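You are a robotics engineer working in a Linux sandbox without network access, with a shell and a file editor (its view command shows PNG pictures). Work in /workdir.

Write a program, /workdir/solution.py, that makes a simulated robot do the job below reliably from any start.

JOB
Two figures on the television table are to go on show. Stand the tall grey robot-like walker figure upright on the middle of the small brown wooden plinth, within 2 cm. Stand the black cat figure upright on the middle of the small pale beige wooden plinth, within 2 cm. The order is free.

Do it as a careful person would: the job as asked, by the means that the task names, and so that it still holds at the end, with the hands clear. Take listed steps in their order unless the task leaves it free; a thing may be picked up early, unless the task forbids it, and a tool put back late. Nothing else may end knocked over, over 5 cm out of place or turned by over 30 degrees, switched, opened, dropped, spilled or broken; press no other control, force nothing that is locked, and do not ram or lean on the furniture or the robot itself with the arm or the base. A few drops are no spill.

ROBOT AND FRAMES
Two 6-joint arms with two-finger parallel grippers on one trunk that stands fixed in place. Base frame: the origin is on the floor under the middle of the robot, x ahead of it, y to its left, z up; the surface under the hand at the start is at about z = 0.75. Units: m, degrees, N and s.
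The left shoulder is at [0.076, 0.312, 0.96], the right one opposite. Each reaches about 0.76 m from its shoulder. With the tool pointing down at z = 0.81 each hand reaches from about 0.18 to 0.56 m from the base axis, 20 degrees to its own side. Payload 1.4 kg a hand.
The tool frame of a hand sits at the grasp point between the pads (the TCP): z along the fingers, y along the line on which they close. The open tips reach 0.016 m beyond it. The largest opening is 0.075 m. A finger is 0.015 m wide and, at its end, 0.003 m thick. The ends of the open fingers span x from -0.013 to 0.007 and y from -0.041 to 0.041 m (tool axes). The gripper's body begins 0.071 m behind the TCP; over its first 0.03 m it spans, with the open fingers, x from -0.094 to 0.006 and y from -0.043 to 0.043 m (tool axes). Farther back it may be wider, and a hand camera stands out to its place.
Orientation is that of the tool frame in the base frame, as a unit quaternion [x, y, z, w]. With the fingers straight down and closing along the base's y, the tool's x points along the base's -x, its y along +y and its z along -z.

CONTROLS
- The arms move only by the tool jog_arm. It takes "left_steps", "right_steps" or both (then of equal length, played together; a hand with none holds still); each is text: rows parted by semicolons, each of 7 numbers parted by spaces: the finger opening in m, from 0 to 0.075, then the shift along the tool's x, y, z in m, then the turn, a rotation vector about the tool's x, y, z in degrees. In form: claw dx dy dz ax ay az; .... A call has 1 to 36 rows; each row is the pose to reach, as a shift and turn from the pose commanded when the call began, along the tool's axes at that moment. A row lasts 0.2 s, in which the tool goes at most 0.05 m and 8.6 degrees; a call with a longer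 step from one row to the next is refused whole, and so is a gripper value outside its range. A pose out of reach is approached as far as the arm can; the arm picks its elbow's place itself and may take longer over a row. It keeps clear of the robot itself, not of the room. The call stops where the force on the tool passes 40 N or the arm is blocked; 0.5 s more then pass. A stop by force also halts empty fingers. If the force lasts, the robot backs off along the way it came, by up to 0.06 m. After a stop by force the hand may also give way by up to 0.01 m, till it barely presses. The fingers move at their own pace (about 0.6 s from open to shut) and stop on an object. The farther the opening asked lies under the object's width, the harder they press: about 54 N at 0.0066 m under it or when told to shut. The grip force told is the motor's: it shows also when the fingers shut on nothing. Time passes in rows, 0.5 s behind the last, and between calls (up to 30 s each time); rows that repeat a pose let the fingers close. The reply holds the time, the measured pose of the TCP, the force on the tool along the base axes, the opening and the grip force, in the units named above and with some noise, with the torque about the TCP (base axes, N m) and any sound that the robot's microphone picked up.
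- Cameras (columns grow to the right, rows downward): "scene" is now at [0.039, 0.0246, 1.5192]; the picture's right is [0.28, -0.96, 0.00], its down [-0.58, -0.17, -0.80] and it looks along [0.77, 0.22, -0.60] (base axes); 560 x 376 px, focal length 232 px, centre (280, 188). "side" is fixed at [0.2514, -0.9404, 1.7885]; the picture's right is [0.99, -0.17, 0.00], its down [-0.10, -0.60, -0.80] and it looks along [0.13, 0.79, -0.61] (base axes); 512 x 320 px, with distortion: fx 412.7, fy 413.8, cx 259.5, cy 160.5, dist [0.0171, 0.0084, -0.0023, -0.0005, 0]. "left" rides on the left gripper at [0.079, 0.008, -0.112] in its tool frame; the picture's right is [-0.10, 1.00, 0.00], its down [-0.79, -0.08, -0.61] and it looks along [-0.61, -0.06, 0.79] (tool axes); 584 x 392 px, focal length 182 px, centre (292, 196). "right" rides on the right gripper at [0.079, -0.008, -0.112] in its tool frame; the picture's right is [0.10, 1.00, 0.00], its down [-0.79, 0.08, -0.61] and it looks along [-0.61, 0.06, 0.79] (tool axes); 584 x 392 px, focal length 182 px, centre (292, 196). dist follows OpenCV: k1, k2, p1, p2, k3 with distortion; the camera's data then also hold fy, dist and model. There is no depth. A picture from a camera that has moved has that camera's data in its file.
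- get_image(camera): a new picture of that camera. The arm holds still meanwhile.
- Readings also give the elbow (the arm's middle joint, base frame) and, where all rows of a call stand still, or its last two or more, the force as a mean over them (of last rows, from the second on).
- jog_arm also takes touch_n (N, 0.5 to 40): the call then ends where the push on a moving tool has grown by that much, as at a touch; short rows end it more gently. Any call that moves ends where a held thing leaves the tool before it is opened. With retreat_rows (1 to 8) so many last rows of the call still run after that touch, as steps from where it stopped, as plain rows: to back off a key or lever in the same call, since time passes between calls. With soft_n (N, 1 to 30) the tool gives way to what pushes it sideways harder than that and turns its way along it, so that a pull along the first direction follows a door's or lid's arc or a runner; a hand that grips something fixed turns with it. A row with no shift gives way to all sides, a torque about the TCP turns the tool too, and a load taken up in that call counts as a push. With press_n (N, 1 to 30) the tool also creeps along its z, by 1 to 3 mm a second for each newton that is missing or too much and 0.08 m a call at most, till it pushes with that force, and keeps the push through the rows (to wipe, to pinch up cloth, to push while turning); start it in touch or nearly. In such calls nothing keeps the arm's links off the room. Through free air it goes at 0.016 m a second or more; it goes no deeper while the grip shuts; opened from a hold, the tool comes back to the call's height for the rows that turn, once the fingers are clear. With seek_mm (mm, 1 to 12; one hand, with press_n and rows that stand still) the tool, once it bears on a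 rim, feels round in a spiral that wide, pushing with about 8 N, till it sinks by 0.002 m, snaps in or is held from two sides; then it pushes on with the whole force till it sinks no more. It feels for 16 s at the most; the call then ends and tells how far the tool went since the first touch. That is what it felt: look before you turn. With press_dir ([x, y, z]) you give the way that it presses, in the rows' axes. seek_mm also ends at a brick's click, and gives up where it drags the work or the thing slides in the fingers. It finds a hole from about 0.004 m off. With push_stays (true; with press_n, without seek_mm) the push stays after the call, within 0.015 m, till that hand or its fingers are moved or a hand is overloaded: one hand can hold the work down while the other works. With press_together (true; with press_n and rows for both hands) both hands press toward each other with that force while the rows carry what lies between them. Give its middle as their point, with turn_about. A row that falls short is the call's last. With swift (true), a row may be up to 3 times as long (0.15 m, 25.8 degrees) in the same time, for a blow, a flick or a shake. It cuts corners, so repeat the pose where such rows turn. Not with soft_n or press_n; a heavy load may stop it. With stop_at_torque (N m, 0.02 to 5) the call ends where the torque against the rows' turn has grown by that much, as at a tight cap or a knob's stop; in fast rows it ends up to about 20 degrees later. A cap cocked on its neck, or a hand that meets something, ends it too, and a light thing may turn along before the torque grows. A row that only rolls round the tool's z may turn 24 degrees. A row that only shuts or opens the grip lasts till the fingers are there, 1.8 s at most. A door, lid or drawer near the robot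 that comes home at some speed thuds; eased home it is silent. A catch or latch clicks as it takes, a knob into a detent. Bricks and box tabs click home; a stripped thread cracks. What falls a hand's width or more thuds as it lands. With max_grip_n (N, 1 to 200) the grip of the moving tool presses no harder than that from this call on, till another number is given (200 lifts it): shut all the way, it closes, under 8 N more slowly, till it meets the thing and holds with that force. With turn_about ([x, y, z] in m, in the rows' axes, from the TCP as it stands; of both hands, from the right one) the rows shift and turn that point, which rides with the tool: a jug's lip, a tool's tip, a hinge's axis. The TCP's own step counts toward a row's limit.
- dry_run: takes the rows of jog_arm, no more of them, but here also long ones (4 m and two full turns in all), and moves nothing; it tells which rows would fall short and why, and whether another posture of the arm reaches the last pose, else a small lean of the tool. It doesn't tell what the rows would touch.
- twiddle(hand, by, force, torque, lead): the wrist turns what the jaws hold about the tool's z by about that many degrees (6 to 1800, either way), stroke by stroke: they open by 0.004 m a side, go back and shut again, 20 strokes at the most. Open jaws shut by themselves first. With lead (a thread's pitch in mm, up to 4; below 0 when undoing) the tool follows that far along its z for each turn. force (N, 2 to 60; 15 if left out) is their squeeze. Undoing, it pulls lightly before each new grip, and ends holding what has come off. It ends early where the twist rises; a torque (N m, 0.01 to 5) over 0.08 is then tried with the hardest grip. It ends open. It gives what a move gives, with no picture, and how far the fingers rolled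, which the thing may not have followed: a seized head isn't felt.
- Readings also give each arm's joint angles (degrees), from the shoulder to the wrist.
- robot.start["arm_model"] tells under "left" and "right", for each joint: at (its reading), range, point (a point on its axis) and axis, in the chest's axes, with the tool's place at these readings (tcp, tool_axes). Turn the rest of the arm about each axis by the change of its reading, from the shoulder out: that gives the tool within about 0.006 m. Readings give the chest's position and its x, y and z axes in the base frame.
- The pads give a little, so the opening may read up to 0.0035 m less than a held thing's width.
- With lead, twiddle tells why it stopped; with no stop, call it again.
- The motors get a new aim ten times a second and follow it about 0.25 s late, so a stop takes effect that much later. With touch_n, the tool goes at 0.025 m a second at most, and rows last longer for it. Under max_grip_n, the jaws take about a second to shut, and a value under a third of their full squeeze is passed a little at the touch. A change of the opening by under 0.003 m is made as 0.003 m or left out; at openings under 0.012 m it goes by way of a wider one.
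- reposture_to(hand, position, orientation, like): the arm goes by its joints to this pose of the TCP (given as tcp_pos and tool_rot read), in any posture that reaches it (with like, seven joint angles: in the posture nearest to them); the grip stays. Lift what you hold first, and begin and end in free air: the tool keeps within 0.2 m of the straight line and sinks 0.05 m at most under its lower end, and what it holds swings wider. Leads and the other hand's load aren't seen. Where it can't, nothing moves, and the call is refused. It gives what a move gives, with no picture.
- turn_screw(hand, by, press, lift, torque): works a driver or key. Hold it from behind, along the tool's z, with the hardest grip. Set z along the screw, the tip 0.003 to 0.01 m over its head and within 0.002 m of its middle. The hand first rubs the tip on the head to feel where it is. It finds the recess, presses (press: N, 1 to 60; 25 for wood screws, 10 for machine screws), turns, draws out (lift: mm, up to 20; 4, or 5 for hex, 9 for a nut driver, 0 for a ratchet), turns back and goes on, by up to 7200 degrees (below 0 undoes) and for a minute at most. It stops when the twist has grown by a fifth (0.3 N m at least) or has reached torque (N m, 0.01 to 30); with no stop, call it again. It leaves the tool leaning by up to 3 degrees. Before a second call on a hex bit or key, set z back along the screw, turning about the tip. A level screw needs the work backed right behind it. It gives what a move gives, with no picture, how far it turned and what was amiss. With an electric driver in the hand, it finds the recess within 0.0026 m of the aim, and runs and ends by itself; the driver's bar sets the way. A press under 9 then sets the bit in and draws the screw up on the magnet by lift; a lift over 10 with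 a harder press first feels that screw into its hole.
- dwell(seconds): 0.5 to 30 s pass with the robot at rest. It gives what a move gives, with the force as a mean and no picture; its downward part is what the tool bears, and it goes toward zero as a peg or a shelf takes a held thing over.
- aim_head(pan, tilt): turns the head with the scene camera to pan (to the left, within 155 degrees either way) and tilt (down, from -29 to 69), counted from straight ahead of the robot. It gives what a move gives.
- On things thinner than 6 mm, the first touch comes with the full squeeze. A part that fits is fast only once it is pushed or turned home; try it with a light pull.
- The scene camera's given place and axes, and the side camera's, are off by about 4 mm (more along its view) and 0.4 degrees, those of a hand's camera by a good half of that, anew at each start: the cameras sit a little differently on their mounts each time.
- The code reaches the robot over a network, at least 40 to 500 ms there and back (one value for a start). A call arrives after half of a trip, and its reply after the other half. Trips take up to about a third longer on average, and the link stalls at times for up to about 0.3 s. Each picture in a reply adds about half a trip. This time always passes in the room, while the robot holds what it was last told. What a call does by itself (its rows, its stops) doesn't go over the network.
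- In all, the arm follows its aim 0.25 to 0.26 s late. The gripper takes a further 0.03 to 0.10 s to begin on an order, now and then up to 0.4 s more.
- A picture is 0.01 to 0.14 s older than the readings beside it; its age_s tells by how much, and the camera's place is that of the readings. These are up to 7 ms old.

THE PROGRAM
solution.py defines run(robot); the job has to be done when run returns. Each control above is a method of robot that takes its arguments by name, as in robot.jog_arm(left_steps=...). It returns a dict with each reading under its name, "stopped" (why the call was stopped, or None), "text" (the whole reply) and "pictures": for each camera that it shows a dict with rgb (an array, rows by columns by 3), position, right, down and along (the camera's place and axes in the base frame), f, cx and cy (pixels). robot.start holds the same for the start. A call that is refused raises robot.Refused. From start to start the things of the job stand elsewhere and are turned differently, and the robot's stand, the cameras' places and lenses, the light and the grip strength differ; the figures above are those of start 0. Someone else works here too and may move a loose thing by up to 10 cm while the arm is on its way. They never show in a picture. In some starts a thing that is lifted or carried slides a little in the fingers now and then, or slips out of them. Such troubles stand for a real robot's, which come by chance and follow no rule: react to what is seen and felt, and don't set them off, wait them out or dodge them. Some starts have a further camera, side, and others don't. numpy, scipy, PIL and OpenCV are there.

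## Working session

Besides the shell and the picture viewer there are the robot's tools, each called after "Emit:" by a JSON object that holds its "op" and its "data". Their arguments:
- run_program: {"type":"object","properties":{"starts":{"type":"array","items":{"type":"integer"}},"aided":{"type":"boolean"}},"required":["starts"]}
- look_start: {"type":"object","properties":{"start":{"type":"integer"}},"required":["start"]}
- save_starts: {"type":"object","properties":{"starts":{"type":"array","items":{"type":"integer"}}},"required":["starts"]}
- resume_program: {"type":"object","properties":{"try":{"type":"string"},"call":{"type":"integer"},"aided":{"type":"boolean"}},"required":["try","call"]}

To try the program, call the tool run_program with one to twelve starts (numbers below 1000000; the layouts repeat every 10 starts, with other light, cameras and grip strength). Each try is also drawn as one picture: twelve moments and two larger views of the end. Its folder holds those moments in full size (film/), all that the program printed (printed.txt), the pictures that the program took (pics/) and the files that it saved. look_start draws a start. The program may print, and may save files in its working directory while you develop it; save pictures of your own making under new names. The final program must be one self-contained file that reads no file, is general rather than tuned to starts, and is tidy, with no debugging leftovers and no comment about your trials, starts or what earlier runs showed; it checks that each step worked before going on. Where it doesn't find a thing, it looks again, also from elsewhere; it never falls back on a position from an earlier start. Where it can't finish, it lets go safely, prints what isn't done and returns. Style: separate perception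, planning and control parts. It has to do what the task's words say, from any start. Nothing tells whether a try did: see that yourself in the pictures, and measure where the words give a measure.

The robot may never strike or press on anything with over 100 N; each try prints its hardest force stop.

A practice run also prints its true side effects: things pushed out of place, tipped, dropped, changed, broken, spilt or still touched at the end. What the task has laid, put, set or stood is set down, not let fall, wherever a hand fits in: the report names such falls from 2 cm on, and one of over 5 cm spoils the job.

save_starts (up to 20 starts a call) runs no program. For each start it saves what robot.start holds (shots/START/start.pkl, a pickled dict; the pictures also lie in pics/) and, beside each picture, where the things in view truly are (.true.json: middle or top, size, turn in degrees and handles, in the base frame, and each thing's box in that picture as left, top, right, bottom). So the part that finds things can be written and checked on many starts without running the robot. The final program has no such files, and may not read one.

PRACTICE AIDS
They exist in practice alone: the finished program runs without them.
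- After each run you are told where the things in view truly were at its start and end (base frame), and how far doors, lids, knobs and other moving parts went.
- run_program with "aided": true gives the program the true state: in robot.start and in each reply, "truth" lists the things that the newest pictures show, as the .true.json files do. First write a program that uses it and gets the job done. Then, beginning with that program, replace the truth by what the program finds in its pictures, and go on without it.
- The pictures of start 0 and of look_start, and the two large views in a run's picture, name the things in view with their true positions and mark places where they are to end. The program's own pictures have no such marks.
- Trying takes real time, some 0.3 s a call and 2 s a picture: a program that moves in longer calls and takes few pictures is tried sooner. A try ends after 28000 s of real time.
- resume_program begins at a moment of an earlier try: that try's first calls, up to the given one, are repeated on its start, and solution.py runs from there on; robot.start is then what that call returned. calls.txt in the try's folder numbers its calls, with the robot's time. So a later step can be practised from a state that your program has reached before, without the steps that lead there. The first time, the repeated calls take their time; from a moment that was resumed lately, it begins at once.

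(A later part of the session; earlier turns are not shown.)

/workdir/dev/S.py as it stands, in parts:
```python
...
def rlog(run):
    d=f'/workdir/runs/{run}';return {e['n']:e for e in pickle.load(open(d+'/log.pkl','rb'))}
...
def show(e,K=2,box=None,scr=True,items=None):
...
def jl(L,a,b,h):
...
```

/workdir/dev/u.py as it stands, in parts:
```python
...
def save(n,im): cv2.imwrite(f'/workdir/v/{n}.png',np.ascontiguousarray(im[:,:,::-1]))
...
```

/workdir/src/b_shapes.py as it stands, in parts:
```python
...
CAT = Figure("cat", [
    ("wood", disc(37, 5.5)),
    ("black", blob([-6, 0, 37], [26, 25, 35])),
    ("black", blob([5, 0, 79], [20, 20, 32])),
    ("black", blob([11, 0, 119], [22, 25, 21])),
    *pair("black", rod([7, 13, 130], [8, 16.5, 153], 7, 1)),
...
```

Emit:
{"op": "run_program", "data": {"starts": [1,26,28,36,46,31,37,22], "aided": true}}

```text
start 1: the program ran to its end; ended at 162 s after 113 calls; force stops 0; side effects: none; picture: runs/017_start1/film.png
truly, at the start (base frame, m): walker figure middle [0.69, -0.055, 1.049], turned -100.0 degrees; plinth middle [0.42, 0.1, 0.966], turned 0.0 degrees; cat figure middle [0.562, -0.116, 1.032], turned 118.0 degrees; plinth middle [0.395, -0.114, 0.966], turned 17.0 degrees; tent card middle [0.525, 0.23, 0.978], turned -35.0 degrees; tent card middle [0.437, 0.49, 0.987], turned -35.0 degrees; sticky note pad middle [0.325, -0.61, 0.753], turned -70.0 degrees; remote control power key middle [0.514, -0.277, 0.976], slid to -0.0 (shut 0.0, open 0.003); walker figure middle [0.398, 0.649, 1.059], turned -70.0 degrees; remote control input key middle [0.551, -0.284, 0.976], slid to -0.0 (shut 0.0, open 0.003); remote control louder key middle [0.585, -0.29, 0.976], slid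 to -0.0 (shut 0.0, open 0.003); sticky note pad middle [0.322, -0.72, 0.753], turned -115.0 degrees; remote control middle [0.585, -0.29, 0.963], turned 80.0 degrees; remote control quieter key middle [0.619, -0.296, 0.976], slid to -0.0 (shut 0.0, open 0.003); disc mailer middle [0.455, -0.69, 0.756], turned 2.0 degrees; television middle [0.643, 0.48, 1.266], turned -70.0 degrees
truly, at the end (base frame, m): walker figure middle [0.42, 0.098, 1.071], turned -101.0 degrees; plinth middle [0.42, 0.1, 0.966], turned 0.0 degrees; cat figure middle [0.395, -0.112, 1.054], turned 141.0 degrees; plinth middle [0.395, -0.114, 0.966], turned 17.0 degrees; tent card middle [0.437, 0.49, 0.987], turned -35.0 degrees; walker figure middle [0.398, 0.649, 1.059], turned -70.0 degrees; television middle [0.643, 0.48, 1.266], turned -70.0 degrees; remote control power key middle [0.514, -0.277, 0.976], slid to -0.0 (shut 0.0, open 0.003); remote control input key middle [0.551, -0.284, 0.976], slid to -0.0 (shut 0.0, open 0.003); tent card middle [0.525, 0.23, 0.978], turned -35.0 degrees; remote control louder key middle [0.585, -0.29, 0.976], slid to -0.0 (shut 0.0, open 0.003); remote control middle [0.585, -0.29, 0.963], turned 80.0 degrees; remote control quieter key middle [0.619, -0.296, 0.976], slid to -0.0 (shut 0.0, open 0.003)
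truly, parts that move: remote control power key slides from 0 (shut) to 3 (open) mm: -0 at the start, -0 to -0 on the way, -0 at the end; remote control input key slides from 0 (shut) to 3 (open) mm: -0 at the start, -0 to -0 on the way, -0 at the end; remote control louder key slides from 0 (shut) to 3 (open) mm: -0 at the start, -0 to -0 on the way, -0 at the end; remote control quieter key slides from 0 (shut) to 3 (open) mm: -0 at the start, -0 to -0 on the way, -0 at the end; television speaker volume knob turns from 0 (shut) to 270 (open) degrees: 135 at the start, 135 to 135 on the way, 135 at the end; television power key slides from 0 (shut) to 3 (open) mm: -0 at the start, -0 to -0 on the way, -0 at the end
 | calls 113 cpu 32 wall 573

start 26: the program ran to its end; ended at 212 s after 170 calls; force stops 0; side effects: none; picture: runs/017_start26/film.png
truly, at the start (base frame, m): walker figure middle [0.702, 0.008, 1.049], turned -2.0 degrees; plinth middle [0.42, 0.2, 0.966], turned 0.0 degrees; cat figure middle [0.559, -0.078, 1.032], turned 159.0 degrees; plinth middle [0.446, 0.023, 0.966], turned 34.0 degrees; sticky note pad middle [0.325, -0.51, 0.753], turned -70.0 degrees; disc mailer middle [0.455, -0.59, 0.756], turned 2.0 degrees; tent card middle [0.437, 0.59, 0.987], turned -35.0 degrees; sticky note pad middle [0.322, -0.62, 0.753], turned -115.0 degrees; remote control power key middle [0.514, -0.177, 0.976], slid to -0.0 (shut 0.0, open 0.003); remote control input key middle [0.551, -0.184, 0.976], slid to -0.0 (shut 0.0, open 0.003); remote control middle [0.585, -0.19, 0.963], turned 80.0 degrees; remote control louder key middle [0.585, -0.19, 0.976], slid to -0.0 (shut 0.0, open 0.003); tent card middle [0.525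, 0.33, 0.978], turned -35.0 degrees; walker figure middle [0.398, 0.749, 1.059], turned -70.0 degrees; audio mixer mic level knob middle [0.383, -0.73, 0.788], turned to 0.0 degrees (shut 0.0, open 270.0); audio mixer mic pan knob middle [0.408, -0.73, 0.791], turned to 135.0 degrees (shut 0.0, open 270.0)
truly, at the end (base frame, m): walker figure middle [0.425, 0.202, 1.071], turned 16.0 degrees; plinth middle [0.42, 0.2, 0.966], turned 0.0 degrees; cat figure middle [0.445, 0.023, 1.054], turned 176.0 degrees; plinth middle [0.446, 0.023, 0.966], turned 34.0 degrees; tent card middle [0.437, 0.59, 0.987], turned -35.0 degrees; tent card middle [0.525, 0.33, 0.978], turned -35.0 degrees; walker figure middle [0.398, 0.749, 1.059], turned -70.0 degrees; television middle [0.643, 0.58, 1.266], turned -70.0 degrees
truly, parts that move: remote control power key slides from 0 (shut) to 3 (open) mm: -0 at the start, -0 to -0 on the way, -0 at the end; remote control input key slides from 0 (shut) to 3 (open) mm: -0 at the start, -0 to -0 on the way, -0 at the end; remote control louder key slides from 0 (shut) to 3 (open) mm: -0 at the start, -0 to -0 on the way, -0 at the end; audio mixer mic level knob turns from 0 (shut) to 270 (open) degrees: 0 at the start, 0 to 0 on the way, 0 at the end; audio mixer mic pan knob turns from 0 (shut) to 270 (open) degrees: 135 at the start, 135 to 135 on the way, 135 at the end; remote control quieter key slides from 0 (shut) to 3 (open) mm: -0 at the start, -0 to -0 on the way, -0 at the end; audio mixer mic bass knob turns from 0 (shut) to 270 (open) degrees: 135 at the start, 135 to 135 on the way, 135 at the end; television speaker volume knob turns from 0 (shut) to 270 (open) degrees: 135 at the start, 135 to 135 on the way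, 135 at the end
 | calls 170 cpu 43 wall 811

start 28: the program ran to its end; ended at 157 s after 109 calls; force stops 0; side effects: none; picture: runs/017_start28/film.png
truly, at the start (base frame, m): walker figure middle [0.69, -0.055, 1.049], turned -100.0 degrees; plinth middle [0.42, 0.1, 0.966], turned 0.0 degrees; cat figure middle [0.562, -0.104, 1.032], turned 144.0 degrees; plinth middle [0.413, -0.113, 0.966], turned -20.0 degrees; tent card middle [0.437, 0.49, 0.987], turned -35.0 degrees; tent card middle [0.525, 0.23, 0.978], turned -35.0 degrees; sticky note pad middle [0.325, -0.61, 0.753], turned -70.0 degrees; walker figure middle [0.398, 0.649, 1.059], turned -70.0 degrees; remote control input key middle [0.551, -0.284, 0.976], slid to -0.0 (shut 0.0, open 0.003); sticky note pad middle [0.322, -0.72, 0.753], turned -115.0 degrees; remote control louder key middle [0.585, -0.29, 0.976], slid to -0.0 (shut 0.0, open 0.003); remote control middle [0.585, -0.29, 0.963], turned 80.0 degrees; disc mailer middle [0.455, -0.69, 0.756], turned 2.0 degrees; remote control quieter key middle [0.619, -0.296, 0.976], slid to -0.0 (shut 0.0, open 0.003); television middle [0.643, 0.48, 1.266], turned -70.0 degrees
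truly, at the end (base frame, m): walker figure middle [0.425, 0.098, 1.071], turned -99.0 degrees; plinth middle [0.42, 0.099, 0.966], turned 0.0 degrees; cat figure middle [0.414, -0.111, 1.054], turned 149.0 degrees; plinth middle [0.413, -0.113, 0.966], turned -20.0 degrees; tent card middle [0.437, 0.49, 0.987], turned -35.0 degrees; walker figure middle [0.398, 0.649, 1.059], turned -70.0 degrees; television middle [0.643, 0.48, 1.266], turned -70.0 degrees; remote control power key middle [0.514, -0.277, 0.976], slid to -0.0 (shut 0.0, open 0.003); tent card middle [0.525, 0.23, 0.978], turned -35.0 degrees; remote control input key middle [0.551, -0.284, 0.976], slid to -0.0 (shut 0.0, open 0.003); remote control louder key middle [0.585, -0.29, 0.976], slid to -0.0 (shut 0.0, open 0.003); remote control middle [0.585, -0.29, 0.963], turned 80.0 degrees
truly, parts that move: remote control input key slides from 0 (shut) to 3 (open) mm: -0 at the start, -0 to -0 on the way, -0 at the end; remote control louder key slides from 0 (shut) to 3 (open) mm: -0 at the start, -0 to -0 on the way, -0 at the end; remote control quieter key slides from 0 (shut) to 3 (open) mm: -0 at the start, -0 to -0 on the way, -0 at the end; television speaker volume knob turns from 0 (shut) to 270 (open) degrees: 135 at the start, 135 to 135 on the way, 135 at the end; remote control power key slides from 0 (shut) to 3 (open) mm: -0 at the start, -0 to -0 on the way, -0 at the end; television power key slides from 0 (shut) to 3 (open) mm: -0 at the start, -0 to -0 on the way, -0 at the end
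 | calls 109 cpu 32 wall 577

start 36: the program ran to its end; ended at 127 s after 111 calls; force stops 0; side effects: none; picture: runs/017_start36/film.png
truly, at the start (base frame, m): walker figure middle [0.702, 0.008, 1.049], turned -2.0 degrees; plinth middle [0.42, 0.2, 0.966], turned 0.0 degrees; cat figure middle [0.559, -0.078, 1.032], turned 159.0 degrees; plinth middle [0.446, 0.023, 0.966], turned 34.0 degrees; sticky note pad middle [0.325, -0.51, 0.753], turned -70.0 degrees; disc mailer middle [0.455, -0.59, 0.756], turned 2.0 degrees; tent card middle [0.437, 0.59, 0.987], turned -35.0 degrees; sticky note pad middle [0.322, -0.62, 0.753], turned -115.0 degrees; remote control power key middle [0.514, -0.177, 0.976], slid to -0.0 (shut 0.0, open 0.003); remote control input key middle [0.551, -0.184, 0.976], slid to -0.0 (shut 0.0, open 0.003); remote control middle [0.585, -0.19, 0.963], turned 80.0 degrees; remote control louder key middle [0.585, -0.19, 0.976], slid to -0.0 (shut 0.0, open 0.003); tent card middle [0.525, 0.33, 0.978], turned -35.0 degrees; walker figure middle [0.398, 0.749, 1.059], turned -70.0 degrees; audio mixer mic level knob middle [0.383, -0.73, 0.788], turned to 0.0 degrees (shut 0.0, open 270.0); audio mixer mic pan knob middle [0.408, -0.73, 0.791], turned to 135.0 degrees (shut 0.0, open 270.0)
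truly, at the end (base frame, m): walker figure middle [0.421, 0.198, 1.071], turned 32.0 degrees; plinth middle [0.42, 0.2, 0.966], turned 0.0 degrees; cat figure middle [0.445, 0.028, 1.054], turned 176.0 degrees; plinth middle [0.446, 0.023, 0.966], turned 34.0 degrees; tent card middle [0.437, 0.59, 0.987], turned -35.0 degrees; tent card middle [0.525, 0.33, 0.978], turned -35.0 degrees; walker figure middle [0.398, 0.749, 1.059], turned -70.0 degrees; television middle [0.643, 0.58, 1.266], turned -70.0 degrees
truly, parts that move: remote control power key slides from 0 (shut) to 3 (open) mm: -0 at the start, -0 to -0 on the way, -0 at the end; remote control input key slides from 0 (shut) to 3 (open) mm: -0 at the start, -0 to -0 on the way, -0 at the end; remote control louder key slides from 0 (shut) to 3 (open) mm: -0 at the start, -0 to -0 on the way, -0 at the end; audio mixer mic level knob turns from 0 (shut) to 270 (open) degrees: 0 at the start, 0 to 0 on the way, 0 at the end; audio mixer mic pan knob turns from 0 (shut) to 270 (open) degrees: 135 at the start, 135 to 135 on the way, 135 at the end; remote control quieter key slides from 0 (shut) to 3 (open) mm: -0 at the start, -0 to -0 on the way, -0 at the end; audio mixer mic bass knob turns from 0 (shut) to 270 (open) degrees: 135 at the start, 135 to 135 on the way, 135 at the end; television speaker volume knob turns from 0 (shut) to 270 (open) degrees: 135 at the start, 135 to 135 on the way, 135 at the end
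 | calls 111 cpu 30 wall 475

start 46: the program ran to its end; ended at 193 s after 182 calls; force stops 0; side effects: none; picture: runs/017_start46/film.png
truly, at the start (base frame, m): walker figure middle [0.702, 0.008, 1.049], turned -2.0 degrees; plinth middle [0.42, 0.2, 0.966], turned 0.0 degrees; cat figure middle [0.559, -0.078, 1.032], turned 159.0 degrees; plinth middle [0.446, 0.023, 0.966], turned 34.0 degrees; sticky note pad middle [0.325, -0.51, 0.753], turned -70.0 degrees; disc mailer middle [0.455, -0.59, 0.756], turned 2.0 degrees; tent card middle [0.437, 0.59, 0.987], turned -35.0 degrees; sticky note pad middle [0.322, -0.62, 0.753], turned -115.0 degrees; remote control power key middle [0.514, -0.177, 0.976], slid to -0.0 (shut 0.0, open 0.003); remote control input key middle [0.551, -0.184, 0.976], slid to -0.0 (shut 0.0, open 0.003); remote control middle [0.585, -0.19, 0.963], turned 80.0 degrees; remote control louder key middle [0.585, -0.19, 0.976], slid to -0.0 (shut 0.0, open 0.003); tent card middle [0.525, 0.33, 0.978], turned -35.0 degrees; walker figure middle [0.398, 0.749, 1.059], turned -70.0 degrees; audio mixer mic level knob middle [0.383, -0.73, 0.788], turned to 0.0 degrees (shut 0.0, open 270.0); audio mixer mic pan knob middle [0.408, -0.73, 0.791], turned to 135.0 degrees (shut 0.0, open 270.0)
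truly, at the end (base frame, m): walker figure middle [0.418, 0.197, 1.071], turned 12.0 degrees; plinth middle [0.42, 0.2, 0.966], turned 0.0 degrees; cat figure middle [0.445, 0.024, 1.054], turned -145.0 degrees; plinth middle [0.439, 0.031, 0.966], turned 38.0 degrees; tent card middle [0.437, 0.59, 0.987], turned -35.0 degrees; tent card middle [0.525, 0.33, 0.978], turned -35.0 degrees; walker figure middle [0.398, 0.749, 1.059], turned -70.0 degrees; television middle [0.643, 0.58, 1.266], turned -70.0 degrees
truly, parts that move: remote control power key slides from 0 (shut) to 3 (open) mm: -0 at the start, -0 to -0 on the way, -0 at the end; remote control input key slides from 0 (shut) to 3 (open) mm: -0 at the start, -0 to -0 on the way, -0 at the end; remote control louder key slides from 0 (shut) to 3 (open) mm: -0 at the start, -0 to -0 on the way, -0 at the end; audio mixer mic level knob turns from 0 (shut) to 270 (open) degrees: 0 at the start, 0 to 0 on the way, 0 at the end; audio mixer mic pan knob turns from 0 (shut) to 270 (open) degrees: 135 at the start, 135 to 135 on the way, 135 at the end; audio mixer mic bass knob turns from 0 (shut) to 270 (open) degrees: 135 at the start, 135 to 135 on the way, 135 at the end; remote control quieter key slides from 0 (shut) to 3 (open) mm: -0 at the start, -0 to -0 on the way, -0 at the end; television speaker volume knob turns from 0 (shut) to 270 (open) degrees: 135 at the start, 135 to 135 on the way, 135 at the end
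#27 t35   ! stopped stopped in row 4 (left hand): the held thing left the tool; the commanded pose is now the measured one
Setback: the fingers don't hold the walker. | calls 182 cpu 46 wall 770

start 31: the program ran to its end; ended at 129 s after 121 calls; force stops 0; side effects: none; picture: runs/017_start31/film.png
truly, at the start (base frame, m): walker figure middle [0.69, -0.055, 1.049], turned -100.0 degrees; plinth middle [0.42, 0.1, 0.966], turned 0.0 degrees; cat figure middle [0.562, -0.116, 1.032], turned 118.0 degrees; plinth middle [0.395, -0.114, 0.966], turned 17.0 degrees; tent card middle [0.525, 0.23, 0.978], turned -35.0 degrees; tent card middle [0.437, 0.49, 0.987], turned -35.0 degrees; sticky note pad middle [0.325, -0.61, 0.753], turned -70.0 degrees; remote control power key middle [0.514, -0.277, 0.976], slid to -0.0 (shut 0.0, open 0.003); walker figure middle [0.398, 0.649, 1.059], turned -70.0 degrees; remote control input key middle [0.551, -0.284, 0.976], slid to -0.0 (shut 0.0, open 0.003); remote control louder key middle [0.585, -0.29, 0.976], slid to -0.0 (shut 0.0, open 0.003); sticky note pad middle [0.322, -0.72, 0.753], turned -115.0 degrees; remote control middle [0.585, -0.29, 0.963], turned 80.0 degrees; remote control quieter key middle [0.619, -0.296, 0.976], slid to -0.0 (shut 0.0, open 0.003); disc mailer middle [0.455, -0.69, 0.756], turned 2.0 degrees; television middle [0.643, 0.48, 1.266], turned -70.0 degrees
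truly, at the end (base frame, m): walker figure middle [0.42, 0.1, 1.071], turned -100.0 degrees; plinth middle [0.42, 0.1, 0.966], turned 0.0 degrees; cat figure middle [0.392, -0.112, 1.054], turned 112.0 degrees; plinth middle [0.395, -0.114, 0.966], turned 17.0 degrees; tent card middle [0.437, 0.49, 0.987], turned -35.0 degrees; walker figure middle [0.398, 0.649, 1.059], turned -70.0 degrees; television middle [0.643, 0.48, 1.266], turned -70.0 degrees; remote control power key middle [0.514, -0.277, 0.976], slid to -0.0 (shut 0.0, open 0.003); remote control input key middle [0.551, -0.284, 0.976], slid to -0.0 (shut 0.0, open 0.003); tent card middle [0.525, 0.23, 0.978], turned -35.0 degrees; remote control louder key middle [0.585, -0.29, 0.976], slid to -0.0 (shut 0.0, open 0.003); remote control middle [0.585, -0.29, 0.963], turned 80.0 degrees; remote control quieter key middle [0.619, -0.296, 0.976], slid to -0.0 (shut 0.0, open 0.003)
truly, parts that move: remote control power key slides from 0 (shut) to 3 (open) mm: -0 at the start, -0 to -0 on the way, -0 at the end; remote control input key slides from 0 (shut) to 3 (open) mm: -0 at the start, -0 to -0 on the way, -0 at the end; remote control louder key slides from 0 (shut) to 3 (open) mm: -0 at the start, -0 to -0 on the way, -0 at the end; remote control quieter key slides from 0 (shut) to 3 (open) mm: -0 at the start, -0 to -0 on the way, -0 at the end; television speaker volume knob turns from 0 (shut) to 270 (open) degrees: 135 at the start, 135 to 135 on the way, 135 at the end; television power key slides from 0 (shut) to 3 (open) mm: -0 at the start, -0 to -0 on the way, -0 at the end
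#80 t92   ! stopped stopped in row 4 (left hand): the arm was blocked; the commanded pose is now the measured one | calls 121 cpu 33 wall 482

start 37: the program ran to its end; ended at 117 s after 109 calls; force stops 0; side effects: none; picture: runs/017_start37/film.png
truly, at the start (base frame, m): walker figure middle [0.69, -0.055, 1.049], turned -100.0 degrees; plinth middle [0.42, 0.1, 0.966], turned 0.0 degrees; cat figure middle [0.531, -0.09, 1.032], turned 1.0 degrees; plinth middle [0.428, -0.124, 0.966], turned 17.0 degrees; tent card middle [0.525, 0.23, 0.978], turned -35.0 degrees; tent card middle [0.437, 0.49, 0.987], turned -35.0 degrees; sticky note pad middle [0.325, -0.61, 0.753], turned -70.0 degrees; remote control power key middle [0.514, -0.277, 0.976], slid to -0.0 (shut 0.0, open 0.003); remote control input key middle [0.551, -0.284, 0.976], slid to -0.0 (shut 0.0, open 0.003); walker figure middle [0.398, 0.649, 1.059], turned -70.0 degrees; sticky note pad middle [0.322, -0.72, 0.753], turned -115.0 degrees; remote control louder key middle [0.585, -0.29, 0.976], slid to -0.0 (shut 0.0, open 0.003); remote control middle [0.585, -0.29, 0.963], turned 80.0 degrees; disc mailer middle [0.455, -0.69, 0.756], turned 2.0 degrees; remote control quieter key middle [0.619, -0.296, 0.976], slid to -0.0 (shut 0.0, open 0.003); television middle [0.643, 0.48, 1.266], turned -70.0 degrees
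truly, at the end (base frame, m): walker figure middle [0.423, 0.1, 1.071], turned -101.0 degrees; plinth middle [0.42, 0.1, 0.966], turned 0.0 degrees; cat figure middle [0.428, -0.118, 1.054], turned 3.0 degrees; plinth middle [0.428, -0.124, 0.966], turned 17.0 degrees; tent card middle [0.437, 0.49, 0.987], turned -35.0 degrees; walker figure middle [0.398, 0.649, 1.059], turned -70.0 degrees; television middle [0.643, 0.48, 1.266], turned -70.0 degrees; remote control power key middle [0.514, -0.277, 0.976], slid to -0.0 (shut 0.0, open 0.003); remote control input key middle [0.551, -0.284, 0.976], slid to -0.0 (shut 0.0, open 0.003); tent card middle [0.525, 0.23, 0.978], turned -35.0 degrees; remote control louder key middle [0.585, -0.29, 0.976], slid to -0.0 (shut 0.0, open 0.003); remote control middle [0.585, -0.29, 0.963], turned 80.0 degrees
truly, parts that move: remote control power key slides from 0 (shut) to 3 (open) mm: -0 at the start, -0 to -0 on the way, -0 at the end; remote control input key slides from 0 (shut) to 3 (open) mm: -0 at the start, -0 to -0 on the way, -0 at the end; remote control louder key slides from 0 (shut) to 3 (open) mm: -0 at the start, -0 to -0 on the way, -0 at the end; remote control quieter key slides from 0 (shut) to 3 (open) mm: -0 at the start, -0 to -0 on the way, -0 at the end; television speaker volume knob turns from 0 (shut) to 270 (open) degrees: 135 at the start, 135 to 135 on the way, 135 at the end; television power key slides from 0 (shut) to 3 (open) mm: -0 at the start, -0 to -0 on the way, -0 at the end
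 | calls 109 cpu 29 wall 449

start 22: the program ran to its end; ended at 454 s after 320 calls; force stops 0; side effects: none; picture: runs/017_start22/film.png
truly, at the start (base frame, m): walker figure middle [0.69, 0.045, 1.049], turned -100.0 degrees; plinth middle [0.42, 0.2, 0.966], turned 0.0 degrees; cat figure middle [0.577, 0.001, 1.032], turned -127.0 degrees; plinth middle [0.466, 0.01, 0.966], turned -114.0 degrees; sticky note pad middle [0.325, -0.51, 0.753], turned -70.0 degrees; disc mailer middle [0.455, -0.59, 0.756], turned 2.0 degrees; tent card middle [0.437, 0.59, 0.987], turned -35.0 degrees; sticky note pad middle [0.322, -0.62, 0.753], turned -115.0 degrees; remote control power key middle [0.514, -0.177, 0.976], slid to -0.0 (shut 0.0, open 0.003); remote control input key middle [0.551, -0.184, 0.976], slid to -0.0 (shut 0.0, open 0.003); remote control middle [0.585, -0.19, 0.963], turned 80.0 degrees; remote control louder key middle [0.585, -0.19, 0.976], slid to -0.0 (shut 0.0, open 0.003); tent card middle [0.525, 0.33, 0.978], turned -35.0 degrees; walker figure middle [0.398, 0.749, 1.059], turned -70.0 degrees; remote control quieter key middle [0.619, -0.196, 0.976], slid to -0.0 (shut 0.0, open 0.003); audio mixer mic pan knob middle [0.408, -0.73, 0.791], turned to 135.0 degrees (shut 0.0, open 270.0)
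truly, at the end (base frame, m): walker figure middle [0.425, 0.203, 1.071], turned -93.0 degrees; plinth middle [0.42, 0.2, 0.966], turned 0.0 degrees; cat figure middle [0.548, -0.005, 1.04], turned -138.0 degrees; plinth middle [0.468, 0.009, 0.966], turned -113.0 degrees; tent card middle [0.437, 0.59, 0.987], turned -35.0 degrees; tent card middle [0.525, 0.33, 0.978], turned -35.0 degrees; walker figure middle [0.398, 0.749, 1.059], turned -70.0 degrees; television middle [0.643, 0.58, 1.266], turned -70.0 degrees
truly, parts that move: remote control power key slides from 0 (shut) to 3 (open) mm: -0 at the start, -0 to -0 on the way, -0 at the end; remote control input key slides from 0 (shut) to 3 (open) mm: -0 at the start, -0 to -0 on the way, -0 at the end; remote control louder key slides from 0 (shut) to 3 (open) mm: -0 at the start, -0 to -0 on the way, -0 at the end; remote control quieter key slides from 0 (shut) to 3 (open) mm: -0 at the start, -0 to -0 on the way, -0 at the end; audio mixer mic pan knob turns from 0 (shut) to 270 (open) degrees: 135 at the start, 135 to 135 on the way, 135 at the end; audio mixer mic bass knob turns from 0 (shut) to 270 (open) degrees: 135 at the start, 135 to 135 on the way, 135 at the end; audio mixer mic treble knob turns from 0 (shut) to 270 (open) degrees: 135 at the start, 135 to 135 on the way, 135 at the end; television speaker volume knob turns from 0 (shut) to 270 (open) degrees: 135 at the start, 135 to 135 on the way, 135 at the end
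Setback: the right hand doesn't see the cat.
Setback: the right hand doesn't see the cat.
Setback: the left hand doesn't see the cat.
Setback: the right hand doesn't see the cat.
Setback: the right hand doesn't see the cat.
Setback: the left hand doesn't see the cat.
Setback: the right hand doesn't see the cat.
Setback: the right hand doesn't see the cat.
Setback: the right hand doesn't see the cat.
Setback: the right hand doesn't see the cat.
Setback: the right hand doesn't see the cat.
Not done: the cat isn't seen on the middle of the beige plinth. | calls 320 cpu 127 wall 2002
```

```bash
cd /workdir; grep -v "fit scene \(bro\|wal\)\|search \(loud\|tent\|bro\|walk\)" runs/017_start22/trace.txt | cut -c1-165 | sed -n '1,95p'
```

```text
#2 t4   park (2 calls) left
#5 t7   go (3 calls) right at [348 -409 1018] off [-1 -1 -2] 0.5deg J3 86 lag [-4 -1 -10 6 -6 -6] F [0 -0 -2]
#7 t10   park (5 calls) right
#9 t11    search cat 1.42/1.00 [580 -0] y135 0.99/1.00 [581 1] y-151 0.86/1.00 [580 0] y58 err [2 -3 -0] tilt 0
#9 t11    search beige plinth 2.92/1.00 [469 9] y65 0.59/1.00 [425 201] y1 0.53/1.00 [538 332] y42 err [3 -1 0] tilt 0
#9 t11 PLAN cat right cost 0.2 pitch 32 az 30
#9 t11 Transfer.take
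#11 t21    fit scene cat score 1.43 shown 0.51 at [580 0 955] d [-0 0 0] lean 0.0 err [2 -3 -0] tilt 0
#11 t21    search cat 1.51/0.47 [581 0] y141 1.22/0.37 [580 0] y-97 1.11/0.41 [580 -0] y-95 err [2 -3 -0] tilt 0
#11 t21    fit scene beige plinth score 2.91 shown 1.00 at [469 9 955] d [-0 1 0] lean 0.0 err [3 -1 0] tilt 0
#13 t24   go (2 calls) right at [484 -49 1042] off [-1 -1 -0] 0.4deg J3 98 lag [-1 6 1 -4 -2 2] F [0 1 2]
#14 t24    fit scene cat score 1.28 shown 0.35 at [580 0 955] d [-0 0 0] lean 0.0 err [2 -3 -0] tilt 0
#14 t24    search cat []
#14 t24    fit scene beige plinth score 2.88 shown 0.89 at [469 9 955] d [-0 -0 0] lean 0.0 err [3 -1 0] tilt 0
#15 t24    hand cat score 1.29 d [2 -3 -3] lean 3.0 err [5 0 -3] tilt 0
#17 t27   go (2 calls) right at [534 -24 1040] off [-0 0 -1] 0.2deg J3 86 lag [-3 8 -10 5 -2 2] F [-5 -3 -2]
#18 t27    fit scene cat score 2.09 shown 0.11 at [580 1 955] d [-0 1 0] lean 0.0 err [2 -2 -0] tilt 0
#18 t27    search cat 1.79/0.11 [581 -1] y-3 err [2 -4 -0] tilt 0
#18 t27    fit scene beige plinth score 2.93 shown 1.00 at [469 9 955] d [0 0 0] lean 0.0 err [3 -1 0] tilt 0
#19 t27    hand cat score 1.10 d [-1 2 1] lean 2.4 err [2 1 -2] tilt 0
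#24 t34   go (5 calls) right at [579 8 1046] off [-0 2 5] 0.8deg J3 64 lag [1 -6 -7 -0 -2 1] F [2 0 -1]
#25 t34    hand cat score 1.29 d [-4 4 2] lean 2.7 err [-1 5 0] tilt 0
#26 t35   go (1 calls) right at [576 10 1044] off [-0 0 1] 0.4deg J3 65 lag [0 -7 4 -4 0 2] F [8 5 3]
#27 t35    hand cat score 1.26 d [0 0 1] lean 2.1 err [-3 4 1] tilt 0
#28 t38   set_fingers (1 calls) gap 0.0422 at [576 9 1046]
#29 t38    hand cat score 1.23 d [2 -4 2] lean 8.3 err [-6 13 -0] tilt 7
#29 t38 Transfer.lift
#32 t43   go (2 calls) right at [562 2 1081] off [-1 0 -2] 0.2deg J3 61 lag [1 -20 -2 -25 -1 2] F [4 1 -2]
#33 t43    hand cat score 1.45 d [4 -1 -1] lean 9.9 err [-6 11 1] tilt 7
#34 t43    fit scene cat score 1.63 shown 0.42 at [566 -1 991] d [-0 6 0] lean 4.3 err [3 3 -3] tilt 7
#34 t43    fit scene beige plinth score 2.95 shown 1.00 at [469 9 955] d [-0 -0 0] lean 0.0 err [3 -1 0] tilt 0
#34 t43   look (2 calls) head in hand [-5 -3 -6] gap 42.2 foot [566 -1 991] lean 0.2 err [3 3 -3] tilt 7
#34 t43 Transfer.carry
#37 t48   go (3 calls) right at [469 14 1105] off [5 2 19] 3.7deg J3 85 lag [5 20 15 52 -16 14] F [0 -1 5]
#38 t48    hand cat False
Setback: the right hand doesn't see the cat.
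#38 t48 Transfer.abandon
#40 t52   go (1 calls) right at [558 -1 1083] off [-4 3 0] 2.0deg J3 62 lag [2 19 12 43 0 -2] F [-9 -4 -1]
#43 t55   lower (3 calls) [0 80] -> True at [559 -1 1083]
#45 t57   set_fingers (1 calls) gap 0.0749 at [546 -9 1029]
#48 t61   go (3 calls) right at [560 -2 1090] off [0 -0 3] 0.5deg J3 60 lag [-2 6 1 -0 -4 -2] F [4 2 3]
#50 t63   go (2 calls) right at [492 -44 1120] off [-0 1 0] 0.3deg J3 79 lag [-2 -4 2 7 -4 -5] F [4 3 4]
#52 t65   go (2 calls) right at [465 -59 1191] off [-1 1 1] 0.4deg J3 61 lag [-5 6 -8 3 -4 -3] F [-3 -1 -5]
#54 t71   park (2 calls) right
#56 t72    search cat 1.11/0.77 [527 -4] y28 0.58/0.81 [515 -1] y154 0.36/0.99 [450 1] y-6 err [-23 -0 14] tilt 19
#56 t72    search cat 0.89/1.00 [548 -4] y20 0.76/1.00 [778 -190] y-118 0.69/1.00 [796 -193] y54 err [-2 -1 -8] tilt 19
#56 t72    search beige plinth 2.78/1.00 [470 8] y67 0.59/1.00 [425 201] y1 0.54/1.00 [538 332] y42 err [2 -1 0] tilt 0
#58 t77    search cat 1.12/0.19 [786 -186] y-121 1.06/0.80 [553 -2] y21 0.99/0.37 [744 -175] y-178 err [236 -182 -8] tilt 19
#60 t80    search cat 1.20/0.80 [549 -9] y13 0.91/0.80 [545 -6] y60 0.80/0.30 [748 -177] y143 err [-1 -5 -8] tilt 19
#61 t83 PLAN cat right cost 0.0 pitch 25 az 31
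#61 t83 Transfer.take
#63 t88    fit scene cat score 1.00 shown 0.68 at [550 -5 955] d [1 4 0] lean 0.0 err [0 -1 -8] tilt 19
#63 t88    search cat 1.53/0.10 [634 -79] y-160 1.09/0.70 [549 -5] y21 0.85/0.59 [547 -1] y-81 err [84 -76 -8] tilt 19
#63 t88    fit scene beige plinth score 2.94 shown 0.83 at [470 8 955] d [-1 -0 0] lean 0.0 err [2 -1 0] tilt 0
#65 t90   go (2 calls) right at [465 -60 1044] off [0 1 0] 0.2deg J3 112 lag [-7 5 5 -8 -6 1] F [0 0 1]
#66 t90    fit scene cat score 1.00 shown 0.49 at [553 -5 955] d [4 4 0] lean 0.0 err [3 -2 -8] tilt 19
#66 t90    search cat 0.99/0.50 [550 -5] y22 err [0 -1 -8] tilt 19
#66 t90    fit scene beige plinth score 2.97 shown 0.68 at [470 8 955] d [0 -0 0] lean 0.0 err [2 -1 0] tilt 0
#66 t90    search beige plinth 3.01/0.68 [470 8] y68 0.21/1.00 [355 56] y-0 0.17/1.00 [358 119] y3 err [2 -1 0] tilt 0
#67 t90    hand cat False
Setback: the right hand doesn't see the cat.
#67 t90 Transfer.abandon
#69 t94   go (2 calls) right at [396 -103 1075] off [0 -2 1] 0.5deg J3 120 lag [2 -2 2 7 1 2] F [3 1 2]
#71 t96   go (2 calls) right at [371 -117 1143] off [1 -1 -1] 0.1deg J3 107 lag [-6 -4 -5 5 -4 -4] F [-0 1 -3]
#73 t100   park (2 calls) right
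#75 t101    search cat 1.22/0.78 [530 -4] y28 0.83/0.86 [532 -9] y92 0.33/0.93 [480 4] y-119 err [-20 -0 14] tilt 19
#75 t101    search cat 0.92/1.00 [550 -5] y13 0.86/1.00 [780 -191] y-122 0.81/1.00 [780 -191] y-121 err [0 -2 -8] tilt 19
#75 t101    search beige plinth 2.79/1.00 [470 8] y67 0.58/1.00 [424 201] y-0 0.51/1.00 [537 332] y39 err [2 -1 0] tilt 0
#77 t107    search cat 1.06/0.80 [553 -2] y19 0.82/0.84 [548 1] y-22 0.79/0.85 [545 0] y-91 err [3 1 -8] tilt 19
#79 t110    search cat 1.14/0.78 [546 -8] y17 0.85/0.31 [745 -175] y143 0.80/0.84 [544 -6] y102 err [-3 -5 -8] tilt 19
#80 t113 PLAN cat left cost 0.1 pitch 32 az -32
#80 t113 Transfer.take
#82 t118    fit scene cat score 1.23 shown 0.46 at [551 -5 955] d [4 3 0] lean 0.0 err [1 -2 -8] tilt 19
#82 t118    search cat 1.25/0.50 [551 -7] y35 1.24/0.43 [547 -4] y2 0.94/0.50 [547 -5] y126 err [1 -4 -8] tilt 19
#82 t118    fit scene beige plinth score 2.94 shown 0.81 at [470 8 955] d [-0 -0 0] lean 0.0 err [2 -1 0] tilt 0
#84 t120   go (2 calls) left at [462 50 1044] off [-1 -1 1] 0.1deg J3 102 lag [-1 3 11 -9 -4 -4] F [0 0 3]
#85 t120    fit scene cat score 1.15 shown 0.31 at [554 -7 955] d [8 1 0] lean 0.0 err [5 -4 -8] tilt 19
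#85 t120    search cat 1.10/0.30 [551 -7] y36 0.34/0.25 [492 7] y-138 err [2 -3 -8] tilt 19
#85 t120    fit scene beige plinth score 2.82 shown 0.60 at [471 8 955] d [1 0 0] lean 0.0 err [3 -1 0] tilt 0
#85 t120    search beige plinth 2.83/0.60 [471 8] y66 2.78/0.62 [470 8] y65 0.23/0.74 [355 110] y0 err [3 -1 0] tilt 0
#86 t120    hand cat False
Setback: the left hand doesn't see the cat.
#86 t120 Transfer.abandon
#88 t124   go (2 calls) left at [395 92 1074] off [1 -1 0] 0.2deg J3 111 lag [1 -6 8 2 -1 -4] F [3 -3 2]
#90 t126   go (2 calls) left at [366 111 1144] off [-3 2 -0] 0.1deg J3 98 lag [4 -0 -5 2 8 4] F [0 -0 -3]
#92 t131   park (2 calls) left
#94 t132    search cat 1.24/0.78 [529 -3] y28 0.60/0.82 [511 -1] y155 0.33/0.97 [452 0] y-4 err [-21 -0 14] tilt 19
#94 t132    search cat 0.98/1.00 [550 -7] y20 0.88/1.00 [544 -2] y-94 0.87/1.00 [546 -4] y-4 err [-0 -3 -8] tilt 19
#94 t132    search beige plinth 2.76/1.00 [470 8] y68 0.59/1.00 [424 201] y-1 0.56/1.00 [537 332] y42 err [2 -1 0] tilt 0
#96 t138    search cat 1.01/0.81 [553 -3] y20 0.79/0.83 [548 1] y-22 0.66/1.00 [649 432] y51 err [3 1 -8] tilt 19
#98 t140    search cat 1.12/0.80 [547 -8] y21 0.78/0.91 [545 -4] y-102 0.67/0.83 [578 -7] y-169 err [-3 -4 -8] tilt 19
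#99 t143 PLAN cat right cost 0.3 pitch 25 az 19
#99 t143 Transfer.take
#101 t148    fit scene cat score 0.34 shown 0.16 at [544 -12 955] d [-4 -4 0] lean 0.0 err [-6 -9 -8] tilt 19
#101 t148    search cat []
```

View /workdir/runs/017_start22/film.png

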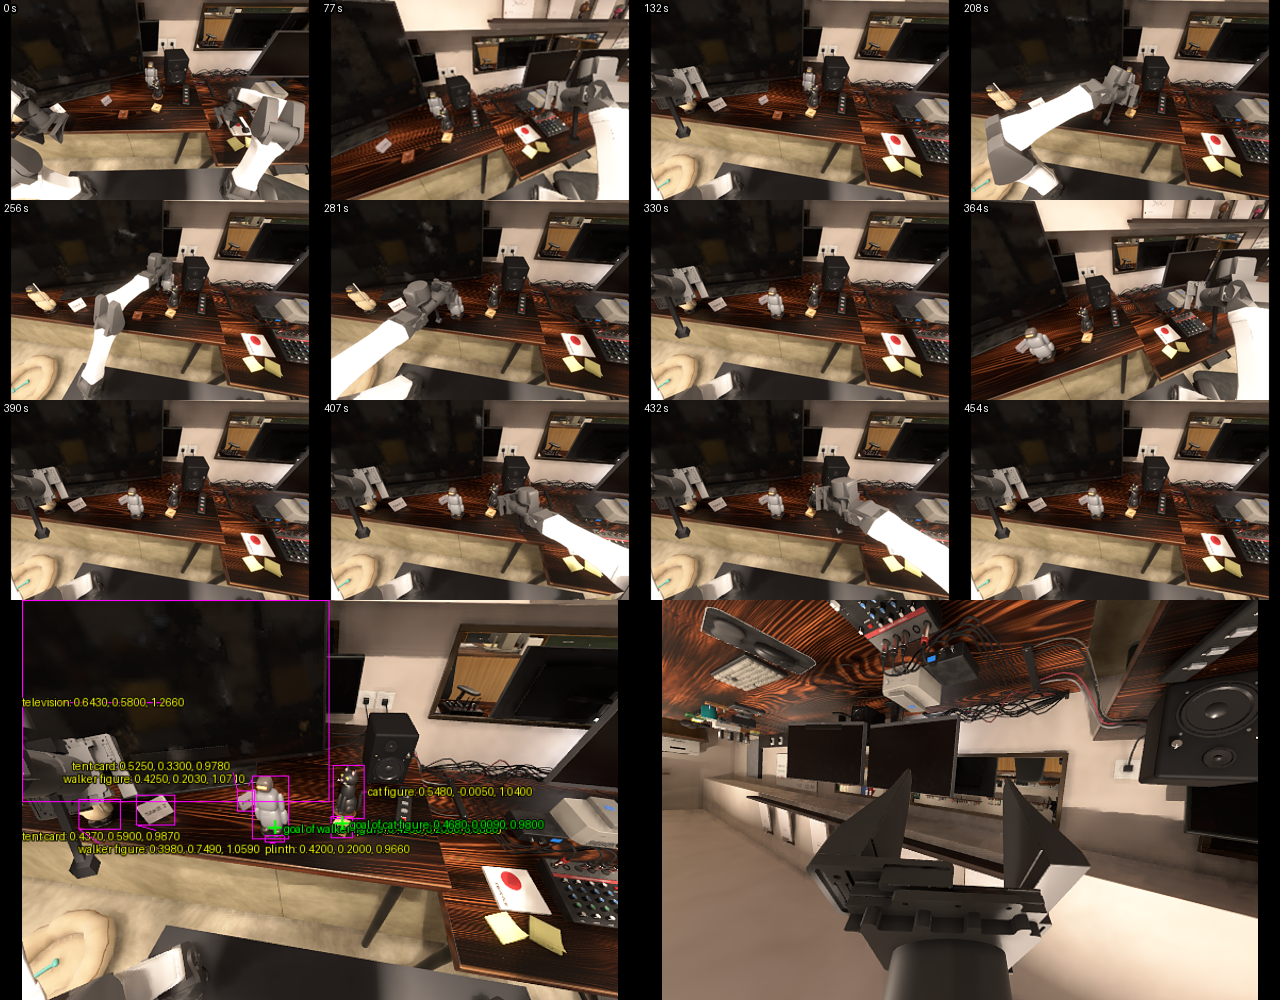

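```bash
cd /workdir/dev; cat > t1.py <<'E'
from S import *
L=rlog('017_start22')
jl(L,26,48,'right')
ims=[show(L[n],K=2,box=(150,0,430,392),scr=False) for n in (19,27,29,33)]+[show(L[38],K=2,box=(150,0,430,392),scr=False,items=[(CAT,L[38]['notes'][0][1])])]
save('a',cv2.resize(np.hstack(ims),None,fx=.6,fy=.6,interpolation=cv2.INTER_AREA))
E
python3 t1.py; grep "hand cat\|look (\|Setback\|PLAN\|lower\|set_fing" ../runs/017_start46/trace.txt | cut -c1-150 | tail -32
```

```text
26 t 35.4 1 cmd [-3.3 -0.  -7.4] at [ 576.3   10.4 1044.2] [33.6 64.9 21.8] F [7.8, 4.9, 3.0] gap 0.0749 [('wal', [0.69, 0.045, 1.049], 0), ('cat', [0.577, 0.001, 1.032], 0)] 
28 t 37.9 3 cmd [0. 0. 0.] at [ 575.9    9.  1045.5] [33.3 65.1 21.9] F [3.6, 1.9, 0.7] gap 0.0422 [('wal', [0.69, 0.045, 1.049], 0), ('cat', [0.576, 0.0, 1.036], 7)] 
30 t 40.1 3 cmd [ 2.7  1.7 14.3] at [ 576.1    8.9 1045.9] [33.3 64.9 22. ] F [-4.8, -3.2, -5.1] gap 0.0422 [('wal', [0.69, 0.045, 1.049], 0), ('cat', [0.576, 0.001, 1.036], 7)] 
31 t 41.7 5 cmd [-12.7  -6.8  39.4] at [ 563.9    1.  1073.3] [31.7 60.1 29.8] F [2.8, 1.5, -2.8] gap 0.0422 [('cat', [0.563, -0.007, 1.062], 7)] 
32 t 42.7 2 cmd [0.  1.1 7.4] at [ 562.2    1.6 1081.2] [30.5 61.  28.8] F [3.5, 0.9, -1.5] gap 0.0422 [('cat', [0.562, -0.006, 1.071], 7)] 
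35 t 46.5 8 cmd [-97.8  10.8   7.1] at [ 470.3   12.  1106.7] [10.8 85.4 20.1] F [-0.3, 0.5, -1.8] gap 0.0438 [('cat', [0.463, 0.005, 1.061], 14)] 
36 t 47.4 2 cmd [ -7.2   0.8 -31.5] at [ 469.4   13.6 1105.6] [10.9 85.4 20.2] F [1.8, -0.4, 5.3] gap 0.0438 [('cat', [0.463, 0.005, 1.061], 14)] 
37 t 48.4 2 cmd [ -4.8  -1.9 -20.1] at [ 468.8   13.8 1104.7] [10.9 85.4 20.3] F [0.3, -0.7, 4.8] gap 0.0438 [('cat', [0.463, 0.005, 1.061], 14)] 
39 t 50.6 3 cmd [0. 0. 0.] at [ 468.7   14.  1104.7] [10.9 85.4 20.3] F [-0.2, -1.6, 5.8] gap 0.0438 [('cat', [0.463, 0.006, 1.061], 14)] 
40 t 52.5 7 cmd [ 96.  -20.3  -5.5] at [ 557.7   -1.4 1083.2] [29.6 61.7 29.6] F [-8.9, -3.7, -0.6] gap 0.0438 [('cat', [0.546, -0.007, 1.04], 19)] 
41 t 53.3 1 cmd [-1.  -0.6  3.1] at [ 556.7   -0.6 1083.8] [29.2 62.3 29. ] F [2.4, 1.6, 7.0] gap 0.0438 [('cat', [0.546, -0.008, 1.04], 19)] 
42 t 54.1 1 cmd [  3.    0.4 -11.3] at [ 556.8    0.2 1083.3] [28.9 63.2 28. ] F [5.7, 4.1, 10.1] gap 0.0438 [('cat', [0.546, -0.007, 1.04], 19)] 
43 t 54.9 1 cmd [ 0.  -2.1 -0.7] at [ 558.9   -1.4 1083.3] [29.6 61.8 29.1] F [-2.9, -1.1, 3.8] gap 0.0438 [('cat', [0.547, -0.007, 1.04], 19)] 
44 t 56.0 3 cmd [ -2.1  -1.2 -13. ] at [ 559.3   -1.3 1082.9] [29.9 61.4 29.4] F [1.4, 0.9, 9.0] gap 0.0438 [('cat', [0.547, -0.007, 1.04], 19)] 
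45 t 57.4 3 cmd [0. 0. 0.] at [ 545.6   -8.7 1029.2] [32.6 63.  34.8] F [1.6, 0.3, 1.9] gap 0.0749 [('cat', [0.548, -0.005, 1.04], 19)] 
46 t 59.0 5 cmd [13.4  6.9 68.5] at [ 557.4   -2.8 1074.8] [30.4 61.3 30.7] F [-3.4, -2.2, -3.6] gap 0.0749 [('cat', [0.548, -0.005, 1.04], 19)] 
47 t 60.0 2 cmd [ 2.   1.5 12.1] at [ 559.2   -1.1 1092.3] [29.8 59.8 30.4] F [-5.8, -3.3, -5.0] gap 0.0749 [('cat', [0.548, -0.005, 1.04], 19)] 
48 t 60.8 1 cmd [  0.7   0.1 -18.8] at [ 559.5   -1.5 1089.5] [29.8 60.3 30.1] F [3.8, 1.8, 3.2] gap 0.0749 [('cat', [0.548, -0.005, 1.04], 19)] 
#86 t96   lower (5 calls) [4 28] -> True at [435 199 1143]
#89 t97   look (2 calls) head in hand [0 2 -11] gap 37.2 foot [434 206 972] lean 3.5 err [6 4 -6] tilt 2
#98 t105   look (2 calls) head in hand [4 6 -11] gap 37.2 foot [421 203 989] lean 4.0 err [7 2 -5] tilt 2
#106 t112   lower (8 calls) [6 30] -> True at [421 200 1144]
#109 t114   look (2 calls) head in hand [3 6 -10] gap 37.2 foot [419 202 977] lean 4.4 err [4 1 -1] tilt 3
#110 t116   set_fingers (1 calls) gap 0.0749 at [422 200 1140]
#118 t126 PLAN cat right cost 0.1 pitch 32 az 24
#124 t135    hand cat score 1.35 d [4 -9 -25] lean 4.4 err [-2 -11 -24] tilt 0
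#128 t139    hand cat score 1.28 d [-0 3 5] lean 3.2 err [-0 -6 -20] tilt 0
#130 t142    hand cat score 1.61 d [3 2 4] lean 5.3 err [-2 -7 -15] tilt 0
#131 t144   set_fingers (1 calls) gap 0.0455 at [573 -77 1025]
#132 t144    hand cat score 1.62 d [4 -6 1] lean 6.6 err [-3 -5 -15] tilt 1
#135 t148    hand cat score 1.75 d [-1 2 -0] lean 7.1 err [-4 -6 -14] tilt 2
#136 t148   look (2 calls) head in hand [-6 -3 -6] gap 45.5 foot [548 -87 973] lean 0.8 err [-0 2 0] tilt 2
#138 t151    hand cat score 1.68 d [-1 2 -0] lean 6.4 err [-3 -8 -15] tilt 1
#139 t151   look (2 calls) head in hand [-6 -3 -7] gap 45.5 foot [526 -61 986] lean 0.6 err [1 2 -0] tilt 1
#141 t153    hand cat score 1.44 d [-3 -2 -36] lean 11.2 err [-4 9 -18] tilt 14
#142 t153   look (2 calls) head in hand [22 1 13] gap 47.6 foot [506 -18 963] lean 12.3 err [-2 10 2] tilt 10
#145 t158    hand cat score 1.67 d [4 -0 -2] lean 12.8 err [-13 -24 -9] tilt 10
#146 t158   look (2 calls) head in hand [24 -0 12] gap 46.5 foot [445 27 995] lean 0.4 err [-6 -7 4] tilt 10
#150 t162    hand cat score 1.61 d [4 2 -3] lean 13.1 err [-11 -24 -10] tilt 10
#151 t162   look (2 calls) head in hand [23 0 14] gap 46.5 foot [445 28 988] lean 0.4 err [-7 -5 4] tilt 10
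#155 t167   lower (4 calls) [5 29] -> True at [458 31 1088]
#157 t168    hand cat score 1.68 d [3 0 -3] lean 11.1 err [-10 -24 -12] tilt 9
#158 t168   look (2 calls) head in hand [24 0 14] gap 46.5 foot [453 32 977] lean 1.0 err [-3 -3 -3] tilt 8
#163 t173    hand cat score 1.57 d [4 2 -3] lean 12.2 err [-10 -24 -10] tilt 9
#164 t173   look (2 calls) head in hand [23 0 15] gap 46.5 foot [446 25 988] lean 0.7 err [-3 -4 -1] tilt 9
#170 t179   lower (6 calls) [5 29] -> True at [454 27 1088]
#172 t180    hand cat score 1.73 d [4 0 -3] lean 12.3 err [-12 -24 -11] tilt 8
#173 t180   look (2 calls) head in hand [24 0 14] gap 46.5 foot [453 25 977] lean 1.2 err [2 -5 -3] tilt 8
#174 t183   set_fingers (1 calls) gap 0.0746 at [452 26 1087]
#182 t193 PLAN None
```

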